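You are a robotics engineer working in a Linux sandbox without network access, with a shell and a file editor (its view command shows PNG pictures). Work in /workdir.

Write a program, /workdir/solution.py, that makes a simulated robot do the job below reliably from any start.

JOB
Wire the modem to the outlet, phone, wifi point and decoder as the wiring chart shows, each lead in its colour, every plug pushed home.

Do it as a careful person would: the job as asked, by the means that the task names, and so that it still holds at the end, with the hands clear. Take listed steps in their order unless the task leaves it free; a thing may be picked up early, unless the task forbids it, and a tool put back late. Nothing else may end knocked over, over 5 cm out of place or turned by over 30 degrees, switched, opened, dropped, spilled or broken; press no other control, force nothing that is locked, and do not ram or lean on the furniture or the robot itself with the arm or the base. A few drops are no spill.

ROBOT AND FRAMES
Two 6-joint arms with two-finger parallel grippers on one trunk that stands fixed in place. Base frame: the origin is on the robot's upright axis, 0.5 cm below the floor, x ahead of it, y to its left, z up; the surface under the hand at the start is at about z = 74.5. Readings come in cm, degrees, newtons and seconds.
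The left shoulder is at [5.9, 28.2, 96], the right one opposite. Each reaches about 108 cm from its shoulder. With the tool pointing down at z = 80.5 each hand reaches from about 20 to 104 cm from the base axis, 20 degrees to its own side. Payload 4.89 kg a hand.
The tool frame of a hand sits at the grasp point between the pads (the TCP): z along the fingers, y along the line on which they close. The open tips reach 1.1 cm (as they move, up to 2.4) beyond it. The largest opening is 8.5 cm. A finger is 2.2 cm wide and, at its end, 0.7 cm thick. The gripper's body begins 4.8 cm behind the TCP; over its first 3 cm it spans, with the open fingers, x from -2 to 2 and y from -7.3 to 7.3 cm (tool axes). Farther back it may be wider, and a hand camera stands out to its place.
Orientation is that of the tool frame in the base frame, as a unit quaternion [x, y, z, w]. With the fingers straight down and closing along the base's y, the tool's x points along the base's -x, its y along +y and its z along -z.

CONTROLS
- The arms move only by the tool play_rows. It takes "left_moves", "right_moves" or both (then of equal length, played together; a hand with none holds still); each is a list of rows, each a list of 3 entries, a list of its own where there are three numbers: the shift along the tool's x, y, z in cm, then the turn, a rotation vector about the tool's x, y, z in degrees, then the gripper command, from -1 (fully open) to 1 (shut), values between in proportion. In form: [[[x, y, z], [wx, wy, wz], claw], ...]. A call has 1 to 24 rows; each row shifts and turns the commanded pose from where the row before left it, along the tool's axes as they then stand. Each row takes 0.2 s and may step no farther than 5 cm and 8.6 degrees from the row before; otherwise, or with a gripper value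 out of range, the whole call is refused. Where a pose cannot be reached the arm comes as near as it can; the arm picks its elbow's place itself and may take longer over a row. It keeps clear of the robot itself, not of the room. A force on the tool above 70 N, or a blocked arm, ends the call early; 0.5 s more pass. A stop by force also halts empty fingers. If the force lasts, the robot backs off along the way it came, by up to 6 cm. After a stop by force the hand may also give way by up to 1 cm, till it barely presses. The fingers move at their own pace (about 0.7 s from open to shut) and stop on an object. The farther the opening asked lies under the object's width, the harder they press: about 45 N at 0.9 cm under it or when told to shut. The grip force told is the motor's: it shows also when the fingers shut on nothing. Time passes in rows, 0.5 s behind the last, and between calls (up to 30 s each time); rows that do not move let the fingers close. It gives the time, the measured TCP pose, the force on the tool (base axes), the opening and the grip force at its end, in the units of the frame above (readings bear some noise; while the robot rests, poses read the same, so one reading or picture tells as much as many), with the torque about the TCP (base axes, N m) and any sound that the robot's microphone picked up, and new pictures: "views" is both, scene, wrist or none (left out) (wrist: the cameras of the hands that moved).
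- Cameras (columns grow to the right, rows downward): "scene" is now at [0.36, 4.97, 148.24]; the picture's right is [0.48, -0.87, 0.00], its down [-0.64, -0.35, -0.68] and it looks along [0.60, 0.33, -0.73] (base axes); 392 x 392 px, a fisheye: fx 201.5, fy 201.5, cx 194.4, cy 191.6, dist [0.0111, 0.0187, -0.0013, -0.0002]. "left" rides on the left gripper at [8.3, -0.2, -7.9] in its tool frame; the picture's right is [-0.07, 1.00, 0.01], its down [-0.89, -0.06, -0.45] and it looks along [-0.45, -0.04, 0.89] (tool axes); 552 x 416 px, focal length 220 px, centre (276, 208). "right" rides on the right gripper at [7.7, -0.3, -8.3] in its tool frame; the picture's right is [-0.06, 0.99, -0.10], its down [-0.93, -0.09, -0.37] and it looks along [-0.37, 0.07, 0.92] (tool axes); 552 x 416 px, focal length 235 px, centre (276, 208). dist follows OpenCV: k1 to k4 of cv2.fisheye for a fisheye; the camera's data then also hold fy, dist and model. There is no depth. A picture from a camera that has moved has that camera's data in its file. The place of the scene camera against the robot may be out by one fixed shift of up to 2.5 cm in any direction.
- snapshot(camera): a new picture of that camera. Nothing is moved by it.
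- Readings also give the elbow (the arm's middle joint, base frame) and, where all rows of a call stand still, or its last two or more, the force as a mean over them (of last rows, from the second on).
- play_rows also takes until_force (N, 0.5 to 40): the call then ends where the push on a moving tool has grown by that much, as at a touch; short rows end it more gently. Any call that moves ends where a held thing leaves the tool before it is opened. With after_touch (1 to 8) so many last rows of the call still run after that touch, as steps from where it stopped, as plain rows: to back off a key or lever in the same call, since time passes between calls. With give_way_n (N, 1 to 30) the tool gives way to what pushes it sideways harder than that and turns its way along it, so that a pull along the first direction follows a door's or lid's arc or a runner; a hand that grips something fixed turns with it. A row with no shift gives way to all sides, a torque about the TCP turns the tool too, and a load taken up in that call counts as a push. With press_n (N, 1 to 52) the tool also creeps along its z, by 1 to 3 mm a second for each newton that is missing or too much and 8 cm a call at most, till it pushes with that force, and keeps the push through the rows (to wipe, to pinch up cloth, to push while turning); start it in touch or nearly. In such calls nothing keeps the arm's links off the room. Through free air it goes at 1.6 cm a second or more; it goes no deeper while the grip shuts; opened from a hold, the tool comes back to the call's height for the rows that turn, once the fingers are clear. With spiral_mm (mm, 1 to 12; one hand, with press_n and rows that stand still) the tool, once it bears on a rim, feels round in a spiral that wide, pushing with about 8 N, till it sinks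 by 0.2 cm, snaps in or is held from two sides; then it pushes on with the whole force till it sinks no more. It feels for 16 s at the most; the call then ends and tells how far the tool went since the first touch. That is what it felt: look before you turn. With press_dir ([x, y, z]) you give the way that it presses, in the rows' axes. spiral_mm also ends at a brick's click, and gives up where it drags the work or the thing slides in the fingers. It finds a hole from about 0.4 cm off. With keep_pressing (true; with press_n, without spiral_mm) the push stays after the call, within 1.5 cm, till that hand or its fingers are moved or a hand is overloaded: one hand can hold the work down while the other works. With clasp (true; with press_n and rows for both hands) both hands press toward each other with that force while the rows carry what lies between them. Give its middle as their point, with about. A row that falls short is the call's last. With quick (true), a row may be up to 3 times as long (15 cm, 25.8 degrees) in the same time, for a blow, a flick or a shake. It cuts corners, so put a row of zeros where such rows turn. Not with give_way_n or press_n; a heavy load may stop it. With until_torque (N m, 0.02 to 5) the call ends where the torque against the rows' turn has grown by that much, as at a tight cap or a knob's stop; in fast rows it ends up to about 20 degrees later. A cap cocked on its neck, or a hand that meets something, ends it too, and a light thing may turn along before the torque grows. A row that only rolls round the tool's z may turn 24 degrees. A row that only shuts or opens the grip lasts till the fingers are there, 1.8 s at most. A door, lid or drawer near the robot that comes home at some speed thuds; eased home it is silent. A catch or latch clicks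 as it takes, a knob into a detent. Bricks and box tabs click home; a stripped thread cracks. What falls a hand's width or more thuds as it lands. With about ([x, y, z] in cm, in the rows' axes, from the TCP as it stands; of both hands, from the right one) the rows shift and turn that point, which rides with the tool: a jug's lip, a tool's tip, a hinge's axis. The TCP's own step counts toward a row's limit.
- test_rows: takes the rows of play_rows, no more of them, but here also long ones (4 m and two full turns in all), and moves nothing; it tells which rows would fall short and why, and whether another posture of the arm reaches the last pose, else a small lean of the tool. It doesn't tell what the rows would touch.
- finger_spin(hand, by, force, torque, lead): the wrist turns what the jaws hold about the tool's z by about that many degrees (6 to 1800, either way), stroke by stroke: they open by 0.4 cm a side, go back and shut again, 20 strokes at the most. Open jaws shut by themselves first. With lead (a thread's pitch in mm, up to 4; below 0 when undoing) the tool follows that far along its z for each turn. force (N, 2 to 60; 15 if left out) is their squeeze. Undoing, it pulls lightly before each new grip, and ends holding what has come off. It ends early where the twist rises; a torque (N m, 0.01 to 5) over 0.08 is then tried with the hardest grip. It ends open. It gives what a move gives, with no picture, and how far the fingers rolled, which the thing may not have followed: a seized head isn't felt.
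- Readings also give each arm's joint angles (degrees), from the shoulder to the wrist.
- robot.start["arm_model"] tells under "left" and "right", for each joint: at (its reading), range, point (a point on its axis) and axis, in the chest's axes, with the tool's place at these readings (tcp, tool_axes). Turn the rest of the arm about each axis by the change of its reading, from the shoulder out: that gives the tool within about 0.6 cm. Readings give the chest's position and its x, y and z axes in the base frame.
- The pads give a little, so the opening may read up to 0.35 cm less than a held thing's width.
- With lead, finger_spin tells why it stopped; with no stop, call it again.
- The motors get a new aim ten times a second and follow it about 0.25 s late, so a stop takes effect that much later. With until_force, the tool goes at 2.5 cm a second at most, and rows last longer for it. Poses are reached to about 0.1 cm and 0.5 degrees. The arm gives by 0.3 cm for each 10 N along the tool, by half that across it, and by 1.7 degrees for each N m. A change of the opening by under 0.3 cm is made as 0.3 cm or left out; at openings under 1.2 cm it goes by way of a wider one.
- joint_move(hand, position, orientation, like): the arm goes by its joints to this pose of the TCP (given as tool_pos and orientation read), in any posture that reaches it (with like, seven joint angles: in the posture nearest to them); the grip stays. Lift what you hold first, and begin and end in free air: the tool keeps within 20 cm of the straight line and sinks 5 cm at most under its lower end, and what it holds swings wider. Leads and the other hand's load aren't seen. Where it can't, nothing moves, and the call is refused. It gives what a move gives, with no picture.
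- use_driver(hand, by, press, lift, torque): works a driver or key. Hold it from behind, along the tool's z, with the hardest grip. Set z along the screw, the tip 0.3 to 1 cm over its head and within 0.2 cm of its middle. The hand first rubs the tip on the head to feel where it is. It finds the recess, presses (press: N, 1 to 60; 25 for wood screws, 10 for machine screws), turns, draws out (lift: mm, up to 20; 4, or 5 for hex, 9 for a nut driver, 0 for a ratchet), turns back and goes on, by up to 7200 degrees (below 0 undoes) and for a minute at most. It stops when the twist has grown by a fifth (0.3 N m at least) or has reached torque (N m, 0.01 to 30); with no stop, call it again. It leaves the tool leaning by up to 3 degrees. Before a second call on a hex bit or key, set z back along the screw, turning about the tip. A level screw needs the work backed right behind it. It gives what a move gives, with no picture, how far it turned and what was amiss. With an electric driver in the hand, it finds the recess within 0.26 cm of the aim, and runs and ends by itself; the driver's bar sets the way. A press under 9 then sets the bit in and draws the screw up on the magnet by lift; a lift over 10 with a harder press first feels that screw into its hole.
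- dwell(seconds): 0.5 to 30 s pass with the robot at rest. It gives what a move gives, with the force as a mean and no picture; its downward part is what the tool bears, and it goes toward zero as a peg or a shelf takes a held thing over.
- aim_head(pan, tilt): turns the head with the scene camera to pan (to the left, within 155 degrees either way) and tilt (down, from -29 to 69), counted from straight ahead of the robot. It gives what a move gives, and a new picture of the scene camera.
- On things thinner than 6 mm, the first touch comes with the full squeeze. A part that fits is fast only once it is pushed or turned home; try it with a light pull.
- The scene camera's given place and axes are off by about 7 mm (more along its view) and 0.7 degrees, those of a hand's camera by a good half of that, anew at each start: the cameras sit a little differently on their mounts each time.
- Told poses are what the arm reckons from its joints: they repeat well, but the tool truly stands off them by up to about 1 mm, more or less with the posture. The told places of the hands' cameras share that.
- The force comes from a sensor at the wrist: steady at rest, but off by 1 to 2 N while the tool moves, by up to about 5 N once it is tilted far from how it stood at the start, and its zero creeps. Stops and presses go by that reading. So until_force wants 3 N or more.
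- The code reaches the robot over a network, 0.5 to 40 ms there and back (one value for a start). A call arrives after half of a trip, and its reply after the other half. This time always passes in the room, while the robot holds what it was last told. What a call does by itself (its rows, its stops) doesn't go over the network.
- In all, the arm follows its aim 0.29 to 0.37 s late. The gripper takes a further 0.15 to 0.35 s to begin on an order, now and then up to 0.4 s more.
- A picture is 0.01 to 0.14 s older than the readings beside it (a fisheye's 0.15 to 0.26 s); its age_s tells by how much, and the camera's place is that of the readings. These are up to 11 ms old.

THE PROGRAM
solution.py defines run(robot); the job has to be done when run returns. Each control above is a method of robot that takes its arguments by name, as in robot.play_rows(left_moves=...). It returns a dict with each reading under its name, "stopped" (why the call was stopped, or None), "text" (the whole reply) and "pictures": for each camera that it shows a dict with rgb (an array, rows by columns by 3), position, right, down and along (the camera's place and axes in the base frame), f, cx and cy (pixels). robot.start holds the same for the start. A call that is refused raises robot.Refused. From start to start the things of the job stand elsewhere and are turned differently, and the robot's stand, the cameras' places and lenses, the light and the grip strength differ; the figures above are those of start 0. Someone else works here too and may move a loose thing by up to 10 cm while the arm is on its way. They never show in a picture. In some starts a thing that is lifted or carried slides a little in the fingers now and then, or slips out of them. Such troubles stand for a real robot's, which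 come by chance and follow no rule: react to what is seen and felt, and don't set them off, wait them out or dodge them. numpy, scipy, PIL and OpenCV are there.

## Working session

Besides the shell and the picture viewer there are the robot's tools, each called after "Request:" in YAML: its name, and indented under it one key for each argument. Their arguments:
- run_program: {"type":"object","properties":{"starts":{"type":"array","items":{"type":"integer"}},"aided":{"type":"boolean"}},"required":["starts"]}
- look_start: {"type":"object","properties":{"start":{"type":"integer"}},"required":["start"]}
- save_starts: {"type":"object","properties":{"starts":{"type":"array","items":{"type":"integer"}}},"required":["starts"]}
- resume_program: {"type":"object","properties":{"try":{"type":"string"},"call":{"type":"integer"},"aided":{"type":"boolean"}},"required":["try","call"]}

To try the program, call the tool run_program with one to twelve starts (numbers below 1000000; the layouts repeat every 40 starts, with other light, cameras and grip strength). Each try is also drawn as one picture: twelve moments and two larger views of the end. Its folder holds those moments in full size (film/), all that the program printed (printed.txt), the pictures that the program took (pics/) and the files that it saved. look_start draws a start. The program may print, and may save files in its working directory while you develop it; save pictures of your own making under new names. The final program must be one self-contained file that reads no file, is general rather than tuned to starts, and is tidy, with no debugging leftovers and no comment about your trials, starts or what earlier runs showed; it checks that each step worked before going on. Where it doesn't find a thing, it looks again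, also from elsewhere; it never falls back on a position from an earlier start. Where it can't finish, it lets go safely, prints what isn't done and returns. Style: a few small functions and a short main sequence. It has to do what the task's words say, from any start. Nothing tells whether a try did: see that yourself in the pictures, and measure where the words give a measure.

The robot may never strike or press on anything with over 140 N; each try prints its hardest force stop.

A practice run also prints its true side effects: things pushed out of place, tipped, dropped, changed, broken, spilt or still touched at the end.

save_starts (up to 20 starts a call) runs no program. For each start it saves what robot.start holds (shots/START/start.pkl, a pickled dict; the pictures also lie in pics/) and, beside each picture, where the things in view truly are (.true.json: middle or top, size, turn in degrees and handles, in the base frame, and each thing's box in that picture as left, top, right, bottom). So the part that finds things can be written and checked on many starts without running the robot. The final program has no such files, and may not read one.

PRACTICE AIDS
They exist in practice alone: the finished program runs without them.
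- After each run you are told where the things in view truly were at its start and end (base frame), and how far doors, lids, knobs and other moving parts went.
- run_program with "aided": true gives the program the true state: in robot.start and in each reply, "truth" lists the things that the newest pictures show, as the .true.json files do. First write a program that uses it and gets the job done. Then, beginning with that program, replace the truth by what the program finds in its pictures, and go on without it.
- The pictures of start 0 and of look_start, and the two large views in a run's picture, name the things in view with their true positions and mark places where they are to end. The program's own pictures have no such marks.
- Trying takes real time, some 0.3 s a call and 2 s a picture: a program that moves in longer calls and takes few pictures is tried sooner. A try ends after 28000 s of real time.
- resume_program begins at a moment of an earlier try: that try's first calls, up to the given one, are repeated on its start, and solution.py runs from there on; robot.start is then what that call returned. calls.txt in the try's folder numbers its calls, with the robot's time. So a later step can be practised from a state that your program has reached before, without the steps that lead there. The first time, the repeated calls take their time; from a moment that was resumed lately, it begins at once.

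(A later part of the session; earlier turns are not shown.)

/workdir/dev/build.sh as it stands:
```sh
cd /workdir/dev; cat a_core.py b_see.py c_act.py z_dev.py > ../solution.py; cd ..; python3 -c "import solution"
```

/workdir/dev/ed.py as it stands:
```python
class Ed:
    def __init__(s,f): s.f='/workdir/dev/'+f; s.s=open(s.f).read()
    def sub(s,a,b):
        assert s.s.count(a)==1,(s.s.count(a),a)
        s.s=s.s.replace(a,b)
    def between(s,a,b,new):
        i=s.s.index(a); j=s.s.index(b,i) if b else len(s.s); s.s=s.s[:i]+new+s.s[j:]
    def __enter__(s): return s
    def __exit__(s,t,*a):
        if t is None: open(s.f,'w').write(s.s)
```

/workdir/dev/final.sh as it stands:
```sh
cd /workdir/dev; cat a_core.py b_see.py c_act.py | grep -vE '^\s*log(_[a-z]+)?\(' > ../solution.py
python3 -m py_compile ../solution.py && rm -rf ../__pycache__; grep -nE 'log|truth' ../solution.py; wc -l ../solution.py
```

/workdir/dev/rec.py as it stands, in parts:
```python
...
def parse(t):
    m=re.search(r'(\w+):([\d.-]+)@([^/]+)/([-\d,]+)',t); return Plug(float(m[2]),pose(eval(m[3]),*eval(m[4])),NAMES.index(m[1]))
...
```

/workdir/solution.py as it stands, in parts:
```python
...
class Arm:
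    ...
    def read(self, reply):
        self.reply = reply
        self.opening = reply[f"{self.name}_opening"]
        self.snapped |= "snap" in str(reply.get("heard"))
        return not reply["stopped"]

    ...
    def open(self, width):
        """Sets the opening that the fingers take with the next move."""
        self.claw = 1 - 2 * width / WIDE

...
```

```bash
cd /workdir/dev; sed -n 1,330p c_act.py
```

```text
def overhead(arm, eye, yaw=0.0):
    """The pose with the fingers straight down that puts the arm's camera at eye."""
    return pose(eye, yaw).then(pose(-arm.camera.at))


def call_up(arms, suits):
    """The arm that suits best (the lowest value), with the other one parked."""
    arm, other = sorted(arms, key=suits)
    other.park()
    return arm


SURVEY = corners((-15, -28, -43), (0, 14, -14, 30, -30, 46, -46), [29])


def search(arms, bench, colour, count, doubted):
    """Looks over the table, first where the lead was last seen, till it has seen that many of its plugs."""
    hint = bench.last_seen.get(colour, SURVEY[0])
    stations = [eye for eye in SURVEY + random.uniform(-1, 1, SURVEY.shape) * [1, 4, 1]
                if any(arm.reaches(overhead(arm, eye)) for arm in arms)]
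    found = []
    for index, eye in enumerate(sorted(stations, key=lambda eye: np.linalg.norm((eye - hint)[:2]))):
        arm = call_up(arms, lambda arm: (not arm.reaches(overhead(arm, eye)), np.linalg.norm(arm.hand.at - eye)))
        seen = [plug._replace(score=plug.score - 0.25 * nearness(plug.pose.at, doubted, 1.5))
                for plug in loose_plugs(Sight(arm.look_from(overhead(arm, eye)), bench))
                if bench.clears(plug.pose.at) and abs(plug.pose.at[1]) < 58]
        log("  survey", arm.name, eye, *seen)
        bench.last_seen.update({plug.colour: plug.pose.at for plug in reversed(seen) if plug.score > 0.8})
        found = distinct(found + [plug for plug in seen if plug.colour == colour and plug.score > 0.35])
        if sum(plug.score > 0.85 - 0.02 * index for plug in found) >= count:
            break
    return found[:count]


def nearness(point, others, radius):
    return sum(np.exp(-np.sum((point - other)[:2] ** 2) / radius ** 2) for other in others)


def close_up_poses(arm, plug):
    """Two poses to look at the plug from, nearer to the arm where it would not reach them."""
    for back in (0, 3, 6):
        middle = np.array([min(plug.at[0] - 3, -14) - back, plug.at[1] + back * arm.side, 20])
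        pair = [overhead(arm, middle + side * 4 * heading(bearing(plug.axes[:, 1]))) for side in (-1, 1)]
        if all(map(arm.reaches, pair)):
            break
    return pair


def close_up(arm, bench, rough):
    """Two sights from either side of the plug, and the plug as they show it."""
    sights = [Sight(arm.look_from(hand), bench) for hand in close_up_poses(arm, rough.pose)]
    guesses = [rough.pose.then(pose([x, 0, 0], yaw)) for x, yaw in ((0, 0), (-1, 0), (1, 0), (0, 180))]
    flat = likeliest(fit_plug(sights, rough.colour, guess, [0.6, 0.6, 0, 10, 0, 0]) for guess in guesses)
    free = likeliest(fit_plug(sights, rough.colour, flat.pose.shifted(lift * Z), [spread, spread, 0.7, 8, 25, 12])
                     for lift, spread in ((0, 0.3), (1, 0.6), (2.5, 1.1)))
    raised = free.pose.at[2] > flat.pose.at[2] + 0.2 and free.score > flat.score + 0.1
    log("  close", arm.name, flat, free, raised)
    return sights, free._replace(pose=free.pose.shifted(-0.2 * Z)) if raised else flat


def cord_signs(sights, colour, rays, across):
    """For each ray, how much of the colour lies along it, and how far it stands out as a line (both 0 to 1)."""
    left, *inner, right = (np.array([sight.view.sample(sight.layers[colour], rays + side * across) for sight in sights])
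                           for side in (-0.7, -0.2, 0, 0.2, 0.7))
    middle = np.mean(inner, 0)
    contrast = np.sqrt(np.maximum(np.sum(((middle - left) * (middle - right))[..., :3], -1), 0))
    return middle[..., 3].mean((0, 1)), np.mean(contrast / (contrast + 20), (0, 1))


def trace_cord(sights, plug, length):
    """Poses along the cord, a centimetre apart, each pointing toward the plug. Short bleached stretches are bridged."""
    at, yaw, path, sure = plug.pose.place([-2.4, 0, 0]), bearing(plug.pose.axes[:, 0]), [], 3
    turns, climbs, _ = corners(span(40, 4), span(0.6, 0.15), [0]).T
    while len(path) < min(length, sure + 7):
        path.append(pose(at, yaw))
        rays = at + np.arange(0.5, 2.6, 0.25)[:, None, None] * (climbs[:, None] * Z - heading(yaw + turns))
        rays[..., 2] = np.maximum(rays[..., 2], 0.3)
        share, line = cord_signs(sights, plug.colour, rays, heading(yaw + 90))
        best = np.argmax(0.7 * share + 0.6 * line - 0.002 * abs(turns) - 0.15 * abs(climbs + 0.15))
        if share[best] - 0.002 * abs(turns[best]) > (0.15 if len(path) <= sure else 0.35):
            sure = max(sure, len(path) + 1)
        at, yaw = rays[2, best], yaw + turns[best]
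    return path[:sure]


def clutter_gauge(sights, plug, cord):
    """A function that tells for points how surely (0 to 1) something but this plug and cord lies or hangs there."""
    parts = [(plug.pose, (REAR - 0.15, FRONT + 0.15), HALF_WIDTH + 0.1, HALF_HEIGHT),
             (plug.pose, (-2.6, NOSE + 0.2), 0.65, 0.4), *((piece, (-0.8, 0.8), 0.45, 0.2) for piece in cord)]
    images = []
    for sight in sights:
        own = np.zeros_like(sight.shares)
        for part, ends, y, z in parts:
            sight.view.fill(own, part.place(sight.scale * corners(ends, (-y, y), (-z, z))),
                            [float(colour in (plug.colour, GREY)) for colour in range(len(LEAD_COLOURS))])
        images.append(np.minimum(np.sum(sight.shares * (1 - own), -1), 1))

    def gauge(points):
        lying, hanging = ([sight.view.sample(image, points * [1, 1, 0] + height * Z)
                           for sight, image in zip(sights, images)] for height in (0.5, 2.5))
        return np.maximum(np.max(lying, 0), np.min(hanging, 0))
    return gauge


# Choosing a grasp

def hand_shape(opening):
    """Points on the outside of the gripper and its camera, in the hand's frame."""
    heights = np.arange(-TIP, 20, 0.6)
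    half_x = np.interp(heights, [-TIP, 1, 2.7, 7.8, 9, 16, 17], [1.1, 1.1, 1.5, 2.0, 3.9, 4.2, 6])
    half_y = np.interp(heights, [-TIP, 0, 2.7, 6.5, 9, 10, 16, 17],
                       [opening / 2 + 0.7, opening / 2 + 1.5, opening / 2 + 3.2, 6.5, 6.5, 4.3, 4.2, 6])
    rings = [corners((-x, 0, x), (-y, 0, y), [z]) for x, y, z in zip(half_x, half_y, heights)]
    return np.vstack(rings + [corners((-11, -8, -5), (-3, 0, 3), (7.3, 12))])


class Grasp(NamedTuple):
    cost: float
    hand: Pose
    opening: float
    pluggable: bool
    run_up: float = 0.0

    @property
    def landing(self):
        """Where the fingers come down, to slide back from there."""
        return self.hand.shifted(self.run_up * heading(bearing(self.hand.axes[:, 0])))


def hand_over(spot, roll, pitch, opening, height=0.0):
    """The hand's pose with its fingertips either side of spot, as low as the table lets them."""
    axes = turn([bearing(spot.axes[:, 0]), roll, pitch])
    lowest = 0.15 + abs(axes[2, :2]) @ [1.1, opening / 2 + 0.6]
    return Pose(np.array([*spot.at[:2], max(lowest, height)]) + TIP * axes[:, 2], axes)


def body_grasps(plug, extra):
    """The ways to take the plug so that it can be plugged in."""
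    for (along, run_up, drawback), opening, (roll, pitch) in itertools.product(
            ((-0.55, 0, 0.1), (-1.1, 0, 0.22), (-0.55, 2.6, 0.38), (-0.55, 4.4, 0.5)),
            (2.8, 2.1), ((0, 15), (0, 4), (0, 30), (10, 8), (-10, 8))):
        spot = plug.pose.then(pose(along * X))
        cost = extra + drawback + 0.06 * (2.8 - opening) + 0.01 * abs(roll) + 0.003 * abs(pitch - 15)
        yield Grasp(cost, hand_over(spot, roll, pitch, opening, spot.at[2] - 0.3), opening, True, run_up)


def moving_grasps(piece, width, extra):
    """The ways to take a piece of the lead just to move it."""
    for skew, flip, pitch, aside in itertools.product((0, -25, 25), (0, 180), (5, 30, 50), (0, -0.4, 0.4)):
        opening = width + 1.4 + 0.03 * abs(skew)
        cost = extra + 0.006 * abs(skew) + 0.004 * pitch + 0.1 * abs(aside) + 0.0002 * flip
        spot = piece.then(pose(aside * Y, skew + flip))
        yield Grasp(cost, hand_over(spot, 0, pitch, opening, spot.at[2] - 1.9 + 0.75 * width), opening, False)


def cord_grasps(sights, colour, piece, extra):
    """The ways to take a piece of cord; they cost more where it is not plain to see."""
    line = piece.place(span(1, 0.25)[None, :, None] * X)
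    seen = np.mean([sight.view.sample(sight.shares, line)[..., colour] for sight in sights])
    return moving_grasps(piece, CORD_WIDTH, extra + max(0.7 - seen, 0))


def plug_grasps(sights, plug, cord, clutter, tries):
    """All ways to take the plug. A plug under a cord is not lifted, and the more tries, the less a detour pays."""
    covered = 6 * np.mean(clutter(plug.pose.place(corners(span(1.6, 0.2) - 0.6, span(0.8, 0.2), [0]))[None]) > 0.55)
    detour = 0.55 + 0.1 * tries
    log("  covered", covered)
    yield from body_grasps(plug, covered)
    for along in (0, 0.9):
        yield from moving_grasps(plug.pose.then(pose(along * X)), 2 * HALF_WIDTH, detour + covered - 0.1)
    for index, piece in enumerate(cord[1:]):
        yield from cord_grasps(sights, plug.colour, piece, detour + 0.02 * index)


def choose_grasp(arm, bench, options, cord, clutter, failed):
    """The cheapest grasp that the arm can make without meeting a device, or None."""
    prints = np.array([grasp.landing.place(corners(span(1.2, 0.4), span(1, 0.15) * (grasp.opening / 2 + 0.7), [-TIP]))
                       for grasp in options])
    line = cKDTree(np.vstack([piece.place(span(0.4, 0.2)[:, None] * X)[:, :2] for piece in cord]))
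    room = line.query(prints.reshape(len(options), 7, -1, 3)[:, :, [0, 3, -4, -1], :2])[0].min((1, 2))
    costs = 5 * clutter(prints).mean(1) + 3 * np.maximum(0.5 - room, 0) + [
        grasp.cost + 0.5 * nearness(under.mean(0), failed, 1.4) for grasp, under in zip(options, prints)]
    for index in np.argsort(costs):
        grasp = options[index]
        shape = hand_shape(grasp.opening)
        if all(arm.reaches(hand) and bench.clears(hand.place(shape)) for hand in (grasp.landing, grasp.hand)):
            log("  grasp", grasp.cost, costs[index], grasp.hand, grasp.opening, grasp.pluggable, grasp.run_up)
            failed.append(prints[index].mean(0))
            return grasp
    return None


def wide_sights(arm, bench, x, y):
    """Three sights that take in a whole lead."""
    return [Sight(arm.look_from(overhead(arm, [x + ahead, y + aside, 26])), bench)
            for ahead, aside in ((0, -4), (0, 4), (-7, 0))]


def far_grasp(arm, bench, sights, plug, length, failed):
    """The cord as traced from the plug, what lies around it, and a grasp about that far along it."""
    cord = trace_cord(sights, plug, length + 5)
    clutter = clutter_gauge(sights, plug, cord[-16:])
    options = [grasp for index, piece in enumerate(cord[15:], 15)
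               for grasp in cord_grasps(sights, plug.colour, piece, 0.03 * abs(index - length))]
    grasp = options and choose_grasp(arm, bench, options, cord, clutter, failed)
    log_picture(sights, plug, cord, grasp, 25)
    return cord, clutter, grasp


# Picking up, carrying and pushing home

def pick(arm, grasp):
    """Closes the fingers at the grasp. True if they hold one thing."""
    arm.open(grasp.opening)
    if not arm.go(grasp.landing.shifted(11 * Z)):
        return False
    if arm.go(grasp.landing.shifted(2 * Z), until_force=8):
        arm.go(grasp.landing, 0.4, until_force=8)
    if grasp.run_up and np.linalg.norm(arm.hand.at - grasp.landing.at) < 0.2:
        arm.go(grasp.hand, 0.4, until_force=6)
    if np.linalg.norm(arm.hand.at - grasp.hand.at) > 0.6:
        log("  blocked", arm)
        return False
    arm.grip(0)
    log("  gripped", arm)
    return 0.1 < arm.opening < 2.15


def lifted(hand, height):
    """The way up to that height and then away from the devices."""
    above = hand.shifted(max(height - hand.at[2], 1.5) * Z)
    return [above] + [above.shifted((-8 - hand.at[0]) * X)] * int(hand.at[0] > -7)


def shake_off(arm):
    """Takes the hand gently farther from the sockets than a cord reaches, working the fingers if one hangs on."""
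    start = arm.hand
    for _ in range(6):
        arm.open(WIDE)
        if arm.go(arm.parking(arm.side), until_force=7):
            arm.snagged = False
            return
        log("  hooked", arm)
        arm.go(start, until_force=7)
        arm.grip(0)
    raise GiveUp(f"a cord is caught on the {arm.name} hand")


def let_go(arm):
    """Opens the fingers a little and takes the hand up and away from the devices."""
    if arm.claw == 1:
        arm.grip(max(arm.opening + 1.0, 2.4))
    for goal in lifted(arm.hand, 14):
        arm.snagged |= not arm.go(goal, until_force=7)
    if arm.snagged:
        shake_off(arm)


def carry(arm, *goals):
    """Moves what is held through the poses. False if it snags or slips out."""
    for goal in goals:
        if not arm.go(goal, until_force=7) or arm.opening < 0.1:
            log("  carry stopped", arm)
            arm.snagged |= arm.opening > 0.1
            return False
    return True


def lay_down(arm, goal):
    """Carries what is held over to the goal and lowers it there."""
    if carry(arm, *lifted(arm.hand, goal.at[2] + 4.5), goal.shifted(4.5 * Z)):
        arm.go(goal.shifted(0.5 * Z), until_force=5)
        return True
    return False


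def at_socket(bench, socket, held):
    """The hand's pose at which the nose of the held plug meets the mouth of the socket."""
    return pose(bench.sockets[socket] - NOSE * bench.scale * X).then(held.inverse())


USUAL_HOLD = hand_over(pose([-0.55, 0, 0]), 0, 15, 2.8).inverse().then(pose(HALF_HEIGHT * Z))


def hold_of(arm, plug):
    """The plug's pose in the hand: the fingers have centred and squared it."""
    held = arm.hand.inverse().then(plug.pose)
    return pose(held.at * [1, 0, 1], pitch=angles_of(held.axes)[2])


def holds_body(arm):
    """Whether the shut fingers hold something thicker than a cord or a plug's boot."""
    return arm.opening > 1.1


def sits_square(arm, bench):
    """Whether the fingers lie on the plug's sides. It is thinner the other way and thicker across its edges."""
    return abs(arm.opening / bench.scale - 2 * HALF_WIDTH) < 0.06


def slid_back(arm, bench, held, colour):
    """Lifts the plug a little and looks whether it has slid too far back in the fingers to go home."""
    carry(arm, arm.hand.shifted(3.5 * Z))
    expected, shifts = arm.hand.then(held), np.arange(-3, 1, 0.1)
    poses = np.array([[*expected.place(shift * X), *angles_of(expected.axes)] for shift in shifts])
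    shift = shifts[plug_scores(Sight(arm.look(), bench), colour, poses, 0.05).argmax()]
    log("  slid", shift, held, truth_held(arm))
    return shift < -1


def square_up(arm, helper, bench, held, colour):
    """Has the other hand take the held plug by its nose and roll it. True once it sits in the usual hold."""
    middle = np.mean([bench.sockets[end] for end in WIRING[colour]], 0)
    shown = pose(middle + [-22, 0, 11], -80 * arm.side, pitch=36)
    if not carry(arm, *lifted(arm.hand, 12), shown.then(held.inverse())):
        return False
    plug = arm.hand.then(held)
    log("  shown", arm, held, truth_held(arm))
    nose = helper.frame.then(arm.frame.inverse()).then(plug).then(pose((FRONT + 0.35 + TIP) * X, 180, pitch=90))
    helper.open(2.8)
    if helper.go(nose.then(pose(5 * Z))) and helper.go(nose, until_force=5):
        for way in (1, -1, -1, 1):
            helper.grip(0)
            if helper.opening < 0.3:
                break
            arm.grip(3.2)
            angle = way * (35 if helper.opening > 1.25 * bench.scale else 90)
            helper.roll(angle)
```

```bash
cd /workdir/dev; sed -n 331,640p c_act.py; cat t37.py
```

```text
            arm.go(plug.then(USUAL_HOLD.inverse()))
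            log("  rolled", angle, helper)
            arm.grip(0)
            helper.grip(2.8)
            helper.roll(-angle)
            log("  regripped", arm, truth_held(arm))
            if sits_square(arm, bench):
                break
    helper.go(helper.hand.then(pose(8 * Z)))
    helper.park()
    return carry(arm, pose(arm.hand.at, -80 * arm.side, pitch=15)) and sits_square(arm, bench)


def push_home(arm, bench, socket, mouth):
    """Pushes the held plug in from the socket's mouth, feeling for the way if need be. True once it snaps."""
    def stuck(least, most=np.inf):
        return not arm.snapped and holds_body(arm) and least < arm.hand.at[0] - mouth.at[0] < most

    arm.snapped = False
    arm.go(mouth.shifted(X), 0.15, until_force=5)
    for surely_in in (0.52, 1.2):
        if stuck(-1):
            arm.push(14)
            log("  pushed", arm.hand.at - mouth.at, arm)
        if stuck(-1, surely_in):
            arm.push(12, spiral_mm=8)
            log("  spiral", arm.hand.at - mouth.at, arm)
        for force in FORCES:
            if stuck(0.2, 1.75):
                arm.push(force, 4, keep_pressing=True)
                log("  push", force, arm.hand.at - mouth.at, arm)
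    if stuck(0.8):
        push_from_behind(arm, at_socket(bench, socket, USUAL_HOLD))
    arm.push(1)
    return arm.snapped


def push_from_behind(arm, mouth):
    """Takes a plug that is too stiff for the fingers' friction by its boot, so that they bear on its back."""
    arm.push(1)
    arm.grip(2.0)
    arm.go(mouth.shifted([-1.7, 0, -0.35]))
    arm.grip(0)
    log("  boot", arm)
    for force in (14, *FORCES, max(FORCES)):
        if not arm.snapped and arm.opening > 0.55:
            arm.push(force, 4, keep_pressing=True)
            log("  behind", arm.hand.at - mouth.at, arm)


def plug_in(arm, bench, socket, held):
    """Brings the held plug to the socket and pushes it home. If that fails, it is drawn back."""
    mouth = at_socket(bench, socket, held)
    if not (arm.reaches(mouth) and bench.clears(mouth.place(hand_shape(1.5)) + 1.2 * X, 0)
            and carry(arm, *lifted(arm.hand, mouth.at[2] + 1.8), mouth.shifted([-6, 0, 1.8]))):
        return
    log("  in hand", held, truth_held(arm))
    if carry(arm, mouth.shifted([-1.5, 0, 0.3]), mouth.shifted(-0.5 * X)) and push_home(arm, bench, socket, mouth):
        bench.home.add(socket)
    else:
        arm.go(arm.hand.shifted(-3 * X), 0.3, until_force=40)


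def clear_spots(bench, plug, clutter, socket, taut):
    """Poses on the table to which the plug can be drawn, the best first. taut stretches a seated cord that far."""
    places = corners(np.arange(-38, -10, 1.5), span(45, 1.5), [0])
    moved, aside = np.linalg.norm(places - plug.pose.at, axis=1), abs(places - bench.sockets[socket])[:, 1]
    anchor = plug.pose.place(-14 * X)
    costs = 0.01 * abs(moved - 8) + 0.1 * np.maximum(14 - np.linalg.norm(places - anchor, axis=1), 0)
    for root in (bench.sockets[end] - 8 * X for end in WIRING[plug.colour] if end in bench.home):
        stretched = np.linalg.norm(places - root, axis=1)
        if taut:
            anchor, costs = root, 0.02 * abs(stretched - taut)
        costs += 0.3 * np.maximum(stretched - (taut or 32) - 2, 0) + 0.005 * aside
    costs += 0.2 * np.maximum(5 - moved, 0) + 0.004 * aside
    spots = [pose(at, bearing(at - anchor)) for at in places]
    patch = corners(span(3.6, 0.4), span(3.6, 0.4), [0.5])
    costs += 4 * clutter(np.array([spot.place(patch) for spot in spots])).mean(1)
    return [spots[index] for index in np.argsort(costs)]


def takers(arms, bench, socket):
    """The arms that can work at the socket."""
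    mouth = at_socket(bench, socket, USUAL_HOLD)
    return [arm for arm in arms if arm.reaches(mouth, 3)] or [min(arms, key=lambda arm: arm.stretch(mouth)[0])]


def lay_out(arms, arm, bench, plug, socket, grasp, clutter, taut):
    """Lays the held plug where an arm can take it to its socket, or tows it out by its cord."""
    hold = pose(plug.pose.at * [1, 1, 0], bearing(plug.pose.axes[:, 0])).inverse().then(grasp.hand)
    if np.linalg.norm(hold.at[:2]) > 10:
        way = unit(unit((grasp.hand.at - plug.pose.at) * [1, 1, 0]) - 1.2 * X)
        goals = (grasp.hand._replace(at=np.clip(grasp.hand.at + way * far, [-34, -46, 0], [0, 46, 10]))
                 for far in (14, 10, 6))
    else:
        able = takers(arms, bench, socket)
        goals = (spot.then(hold) for spot in clear_spots(bench, plug, clutter, socket, taut)
                 if abs(bearing(spot.axes[:, 0])) < 135
                 and any(taker.reaches(spot.then(USUAL_HOLD.inverse()), 7) for taker in able))
    goal = next(filter(arm.reaches, goals), grasp.hand)
    log("  shift to", goal)
    if not lay_down(arm, goal) and arm.opening > 0.1:
        lay_down(arm, grasp.hand)


# The job

def next_end(bench, plugs, sockets, failed):
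    """The plug to take next and its socket, paired so that the cord need not cross itself.

    The one nearer the devices goes first, unless the other lies near the table's edge or is plainer to get at.
    """
    def merit(pair):
        score, at = pair[0].score, pair[0].pose.at
        setbacks = 20 * int(nearness(at, failed, 10) / 2) + len(failed) * random.normal()
        return abs(at[0] + 39) + 60 * min(score, 0.9) - setbacks

    if len(plugs) < 2:
        return plugs[0], sockets[0]
    left = plugs[0].pose.axes[:, 1] + plugs[1].pose.axes[:, 1]
    return max(zip(sorted(plugs, key=lambda plug: plug.pose.at @ left),
                   sorted(sockets, key=lambda name: bench.sockets[name][1])), key=merit)


def arm_for(arms, bench, plug, socket):
    """The arm that can best take the plug and, if possible, bring it to the socket."""
    def suits(arm):
        hand = plug.pose.then(USUAL_HOLD.inverse())
        takes = all(map(arm.reaches, [hand.shifted(8 * Z), *close_up_poses(arm, plug.pose)]))
        return not (takes and arm in takers(arms, bench, socket)), not takes, arm.stretch(hand)[0]
    return call_up(arms, suits)


def shows_plug(arm, bench, colour, socket):
    """Whether two sights from above both show a plug of that colour standing out of the socket."""
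    mouth = bench.sockets[socket]
    yaw = min((-90, 90), key=lambda yaw: arm.stretch(overhead(arm, mouth, yaw))[0])
    sights = [Sight(arm.look_from(overhead(arm, mouth + [-6, 0, 21] + aside * heading(yaw), yaw)), bench)
              for aside in (-8, 2)]
    lines = mouth - heading(span(6, 2))[:, None] * np.arange(2.6 if colour == GREY else 1, 4, 0.2)[:, None]
    share = np.min([sight.view.sample(sight.shares, lines)[..., colour] for sight in sights], 0).mean(1).max()
    log("  socket", socket, Plug(share, pose(mouth - 1.1 * X), colour))
    if colour == GREY:
        hole = sweep([sight.view for sight in sights], WHITE_SOCKET, mouth, (0.12, 0.2, 0.3))[0]
        return hole < 0.72 + 0.15 * share
    return share > 0.42


def secure(arms, bench, colour, socket):
    """Looks whether the socket holds its plug. One that was not heard to snap is pushed home."""
    snapped = socket in bench.home
    bench.home.discard(socket)
    mouth = at_socket(bench, socket, USUAL_HOLD)
    arm = call_up(arms, lambda arm: (not arm.reaches(mouth, 6), not arm.reaches(mouth),
                                     np.linalg.norm(arm.hand.at - mouth.at)))
    present = shows_plug(arm, bench, colour, socket)
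    if present and not snapped:
        gripped = pick(arm, Grasp(0, mouth.shifted(0.6 * X), 2.4, True))
        if gripped:
            push_home(arm, bench, socket, mouth)
        let_go(arm)
        present = gripped and shows_plug(arm, bench, colour, socket)
    if present:
        bench.home.add(socket)


def deliver(arms, arm, bench, socket, held, colour):
    """Plugs in the held plug, squaring it up in the fingers if need be."""
    helper = next(other for other in arms if other is not arm)
    if sits_square(arm, bench):
        plug_in(arm, bench, socket, held)
    if socket not in bench.home and holds_body(arm) and square_up(arm, helper, bench, held, colour):
        plug_in(arm, bench, socket, USUAL_HOLD)


def handle(arms, arm, bench, sights, plug, socket, failed):
    """Takes the plug and plugs it in, or lays it out for a better grasp. False if it cannot be got at."""
    cord = trace_cord(sights, plug, 30)
    clutter = clutter_gauge(sights, plug, cord)
    options = list(plug_grasps(sights, plug, cord, clutter, len(failed)))
    grasp = choose_grasp(arm, bench, options, cord, clutter, failed)
    log_picture(sights, plug, cord, grasp)
    if not grasp:
        return False
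    if pick(arm, grasp):
        held = hold_of(arm, plug)
        ready = grasp.pluggable and holds_body(arm) and arm in takers(arms, bench, socket)
        if ready and not (grasp.run_up and slid_back(arm, bench, held, plug.colour)):
            deliver(arms, arm, bench, socket, held, plug.colour)
        if socket not in bench.home and arm.opening > 0.1:
            lay_out(arms, arm, bench, plug, socket, grasp, clutter, 0 if grasp.pluggable else 32)
    at_mouth = np.linalg.norm(arm.hand.at - bench.sockets[socket]) < 10
    let_go(arm)
    if at_mouth and socket not in bench.home:
        secure(arms, bench, plug.colour, socket)
    return True


def draw_out(arms, bench, colour, socket, failed):
    """Follows the cord from its seated plug and draws its far end, which is out of sight, into the open."""
    seated = Plug(1, pose(bench.sockets[next(end for end in WIRING[colour] if end != socket)] - 1.1 * X), colour)
    arm = call_up(arms, lambda arm: arm.stretch(seated.pose)[0])
    log("TRY draw", arm.name, 0)
    sights = wide_sights(arm, bench, -22, seated.pose.at[1])
    cord, clutter, grasp = far_grasp(arm, bench, sights, seated, 42, failed)
    if grasp and pick(arm, grasp):
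        length = np.argmin([np.linalg.norm(piece.at - grasp.hand.at) for piece in cord])
        end = Plug(0, cord[length].then(pose([0, 0, 0], 180)), colour)
        lay_out(arms, arm, bench, end, socket, grasp, clutter, 0.55 * length)
    let_go(arm)


def lay_across(arm, goal, side):
    """Lifts the held lead clear of the table, and lays it down with its plugs trailing to that side."""
    start = arm.hand
    if not carry(arm, start.shifted(15 * Z), start.shifted([-8, 0, 33]), goal.shifted([0, 22 * side, 31]),
                 goal.shifted([0, 21 * side, 24]), goal.shifted(0.8 * Z)):
        carry(arm, arm.hand.shifted((start.at[2] + 1 - arm.hand.at[2]) * Z))


def set_aside(arms, bench, colour):
    """Lifts a lead that lies on the wrong side by its middle and lays it where no wired cord will cover it."""
    side, doubted, failed = np.sign(bench.sockets[WIRING[colour][1]][1]), [], []
    for _ in range(3):
        plugs = search(arms, bench, colour, 1, doubted)
        x, y, _ = plugs[0].pose.place(-12 * X) if plugs else np.zeros(3)
        if y * side > -2 or x < -26:
            return
        arm = call_up(arms, lambda arm: arm.side * side)
        log("TRY aside", arm.name, 0)
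        sights = wide_sights(arm, bench, min(x - 3, -15), np.clip(y, -36, 36))
        plug = fit_plug(sights, colour, plugs[0].pose, [0.6, 0.6, 0, 10, 0, 0])
        *_, grasp = far_grasp(arm, bench, sights, plug, 25, failed)
        if not grasp:
            doubted.append(plug.pose.at)
        elif pick(arm, grasp):
            middle = np.mean([piece.at for piece in trace_cord(sights, plug, 50)], 0)
            lead = pose(grasp.hand.at * [1, 1, 0], bearing(middle - grasp.hand.at))
            lane = pose([-17 - 6 * colour, arm.parking(0.5 * arm.side).at[1], 0], 80 * side)
            lay_across(arm, lane.then(lead.inverse().then(grasp.hand)), side)
            bench.last_seen[colour] = lane.place(20 * X)
        let_go(arm)


def try_plug(arms, bench, colour, sockets, doubted, failed):
    """Handles one loose plug of the lead. False if none is made out."""
    plugs = search(arms, bench, colour, len(sockets), doubted)
    if not plugs:
        return False
    rough, socket = next_end(bench, plugs, sockets, failed)
    arm = arm_for(arms, bench, rough, socket)
    log("TRY", socket, arm.name, max(a.reply["t"] for a in arms))
    sights, plug = close_up(arm, bench, rough)
    plain = plug.score > 0.5 - 0.05 * min(nearness(rough.pose.at, doubted, 1.5), 2)
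    if not (plain and handle(arms, arm, bench, sights, plug, socket, failed)):
        doubted.append(rough.pose.at)
        return False
    if socket in bench.home:
        failed.clear()
    return True


def wire(arms, bench, colour):
    """Plugs in both ends of a lead."""
    doubted, failed = [], []
    for _ in range(12):
        sockets = [name for name in WIRING[colour] if name not in bench.home]
        if sockets and not try_plug(arms, bench, colour, sockets, doubted, failed) and len(sockets) == 1:
            draw_out(arms, bench, colour, sockets[0], failed)


def check_and_mend(arms, bench):
    """Looks at every plug that went in, and plugs in again what is missing."""
    for _ in range(2):
        for socket in sorted(bench.home, key=lambda name: bench.sockets[name][1]):
            secure(arms, bench, [socket in ends for ends in WIRING].index(True), socket)
        if len(bench.home) == len(bench.sockets):
            return
        for colour in range(len(WIRING)):
            wire(arms, bench, colour)


def withdraw(arm):
    """Sets down what the hand may still hold and takes it gently out of the way."""
    with contextlib.suppress(GiveUp, arm.robot.Refused):
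        if arm.claw == 1:
            arm.go(arm.hand.shifted((TIP + 1 - arm.hand.at[2]) * Z), until_force=5)
            let_go(arm)
        arm.park(until_force=7)


def run(robot):
    arms, home = [Arm(robot, "left", 1), Arm(robot, "right", -1)], set()
    try:
        bench = measure_bench(arms)
        log_end(arms, bench)
        home = bench.home
        for colour in range(len(WIRING)):
            for later in range(len(WIRING) - 1, colour, -1):
                set_aside(arms, bench, later)
            wire(arms, bench, colour)
        check_and_mend(arms, bench)
    except (GiveUp, robot.Refused) as reason:
        print("Stopped:", reason)
    for arm in arms:
        withdraw(arm)
    missing = [socket for ends in WIRING for socket in ends if socket not in home]
    print("Not plugged in: " + ", ".join(missing) if missing else "All eight plugs are home.")
"""old against new cord trace"""
from rec import *
import rec
from multiprocessing import Pool
cv2.setNumThreads(1)
s=open('old/c_act.py').read(); exec(s[s.index('def trace_cord'):s.index('def clutter_gauge')].replace('trace_cord','old_trace'))
def job(a):
    name,l,wide=a; r=Run(name); I=r.at(l+1)[:3] if wide else r.at(l)[-2:]
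    r.bench.home=r.shots[I[0]]['home']; S=[Sight(r.view(i),r.bench) for i in I]; out=[]
    if wide:
        P=[likeliest(fit_plug(S,3,pose([*p.at[:2],.68],angles_of(p.axes)[0]+f),[.6,.6,0,10,0,0]) for f in (0,180)) for n,p in r.truth(I[0]) if n=='yellow']
    else: P=[parse(r.log[l])]
    for p in P:
        if p.score<.6: continue
        A,B_=old_trace(S,p,30),trace_cord(S,p,30); v=S[0].view; g=plan_view(p.pose.place(-10*X),17,.16,.5)[::-1,::-1]; im=v.sample(v.rgb,g)[...,::-1].copy()
        px=lambda q:tuple(int(round(c)) for c in ((g[0,0]-q)/.16)[1::-1])
        for c in A: cv2.circle(im,px(c.at),2,(255,255,0),1)
        for c in B_: cv2.circle(im,px(c.at),1,(255,0,255),-1)
        cv2.putText(im,f'{name[1:3]}_{name[9:]} {len(A)}>{len(B_)}',(2,12),0,.45,(255,255,255))
        out.append((np.linalg.norm(A[-1].at-B_[-1].at),len(A),len(B_),wide,name,im))
    return out
J=[]
for r in runs('0[12][9012]_*'):
    if r.name>'018' and r.bench: J+=[(r.name,l,1) for l in r.lines('TRY aside')[:1]]+[(r.name,l,0) for l in r.lines('  close')[::3]]
R=sum(Pool(2).map(job,J),[])
for w in (1,0): print(w,len([a for a in R if a[3]==w]),[sum(a[k]>=26 for a in R if a[3]==w) for k in (1,2)],sum(a[0]>3 for a in R if a[3]==w))
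mont([a[-1] for a in sorted(R,key=lambda a:-a[0]-10*a[3]*(a[0]>3))[:28]],'/workdir/v/a.png',7)
```

```bash
cd /workdir/dev; python3 - <<'E'
from ed import Ed
with Ed('c_act.py') as e:
    e.sub("    while len(path) < min(length, sure + 7):","    while sure < length and len(path) < sure + 7:")
    e.sub("    return path[:sure]","    return path[:min(sure, length)]")
    e.sub("        if share[best] - 0.002 * abs(turns[best]) > (0.15 if len(path) <= sure else 0.35):","        if share[best] - 0.001 * abs(turns[best]) > (0.15 if len(path) <= sure else 0.35):")
E
sh build.sh; time python3 t37.py
```

```text
1 92 [83, 83] 11
0 194 [89, 102] 21
real	1m1.530s
user	1m54.855s
sys	0m3.520s
```

View /workdir/v/a.png

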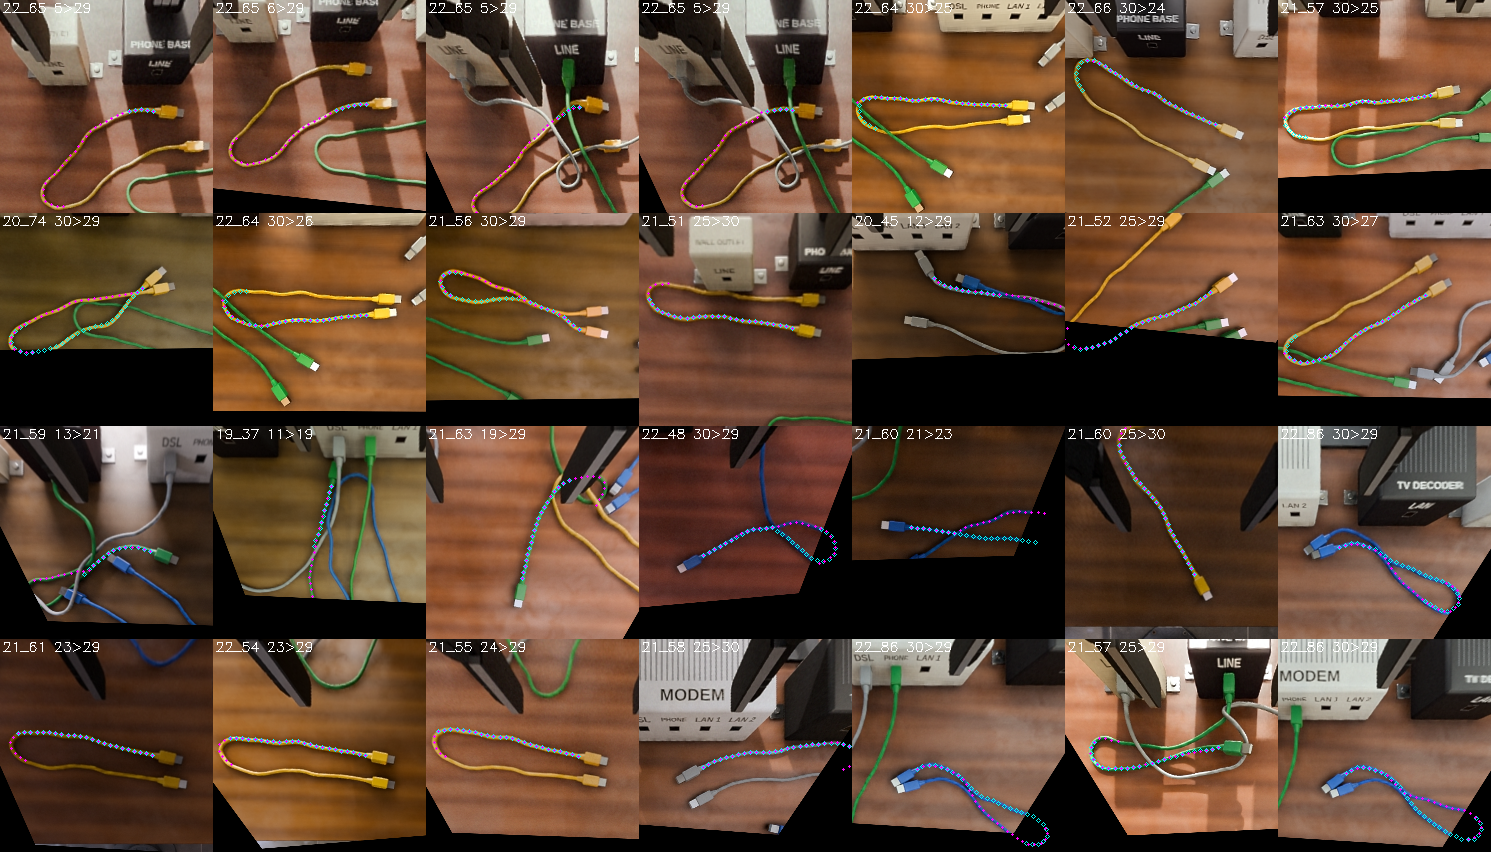

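```bash
cd /workdir/dev; python3 - <<'E'
from ed import Ed
with Ed('c_act.py') as e:
    e.sub("    while sure < length and len(path) < sure + 7:","    while sure <= length and len(path) < sure + 7:")
E
sh final.sh; cd ..; awk 'length>120{print FILENAME": "FNR": "length}' solution.py; python3 -m pyflakes solution.py 2>&1 | head; python3 - <<'E'
import ast,re,collections
s=open('/workdir/solution.py').read(); t=ast.parse(s)
names=collections.Counter(re.findall(r'[A-Za-z_]\w*',s))
for n in ast.walk(t):
    if isinstance(n,(ast.FunctionDef,ast.ClassDef)) and names[n.name]<2: print('unused def',n.name)
    if isinstance(n,ast.FunctionDef):
        st={x.id for x in ast.walk(n) if isinstance(x,ast.Name) and isinstance(x.ctx,ast.Store)}|{a.arg for a in n.args.args}
        ld={x.id for x in ast.walk(n) if isinstance(x,ast.Name) and isinstance(x.ctx,ast.Load)}
        u=st-ld-{'_','self'}
        if u: print(n.name,u)
        if n.end_lineno-n.lineno>24: print('long',n.name,n.end_lineno-n.lineno)
for n in t.body:
    if isinstance(n,ast.Assign):
        for x in ast.walk(n):
            if isinstance(x,ast.Name) and isinstance(x.ctx,ast.Store) and names[x.id]<2: print('unused const',x.id)
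E
grep -n "open(\|print(" solution.py | grep -v "\.open(\|def open"
```

```text
1131 ../solution.py
python3.13: No module named pyflakes
long plug_scores 25
long square_up 25
unused def run
1127:        print("Stopped:", reason)
1131:    print("Not plugged in: " + ", ".join(missing) if missing else "All eight plugs are home.")
```

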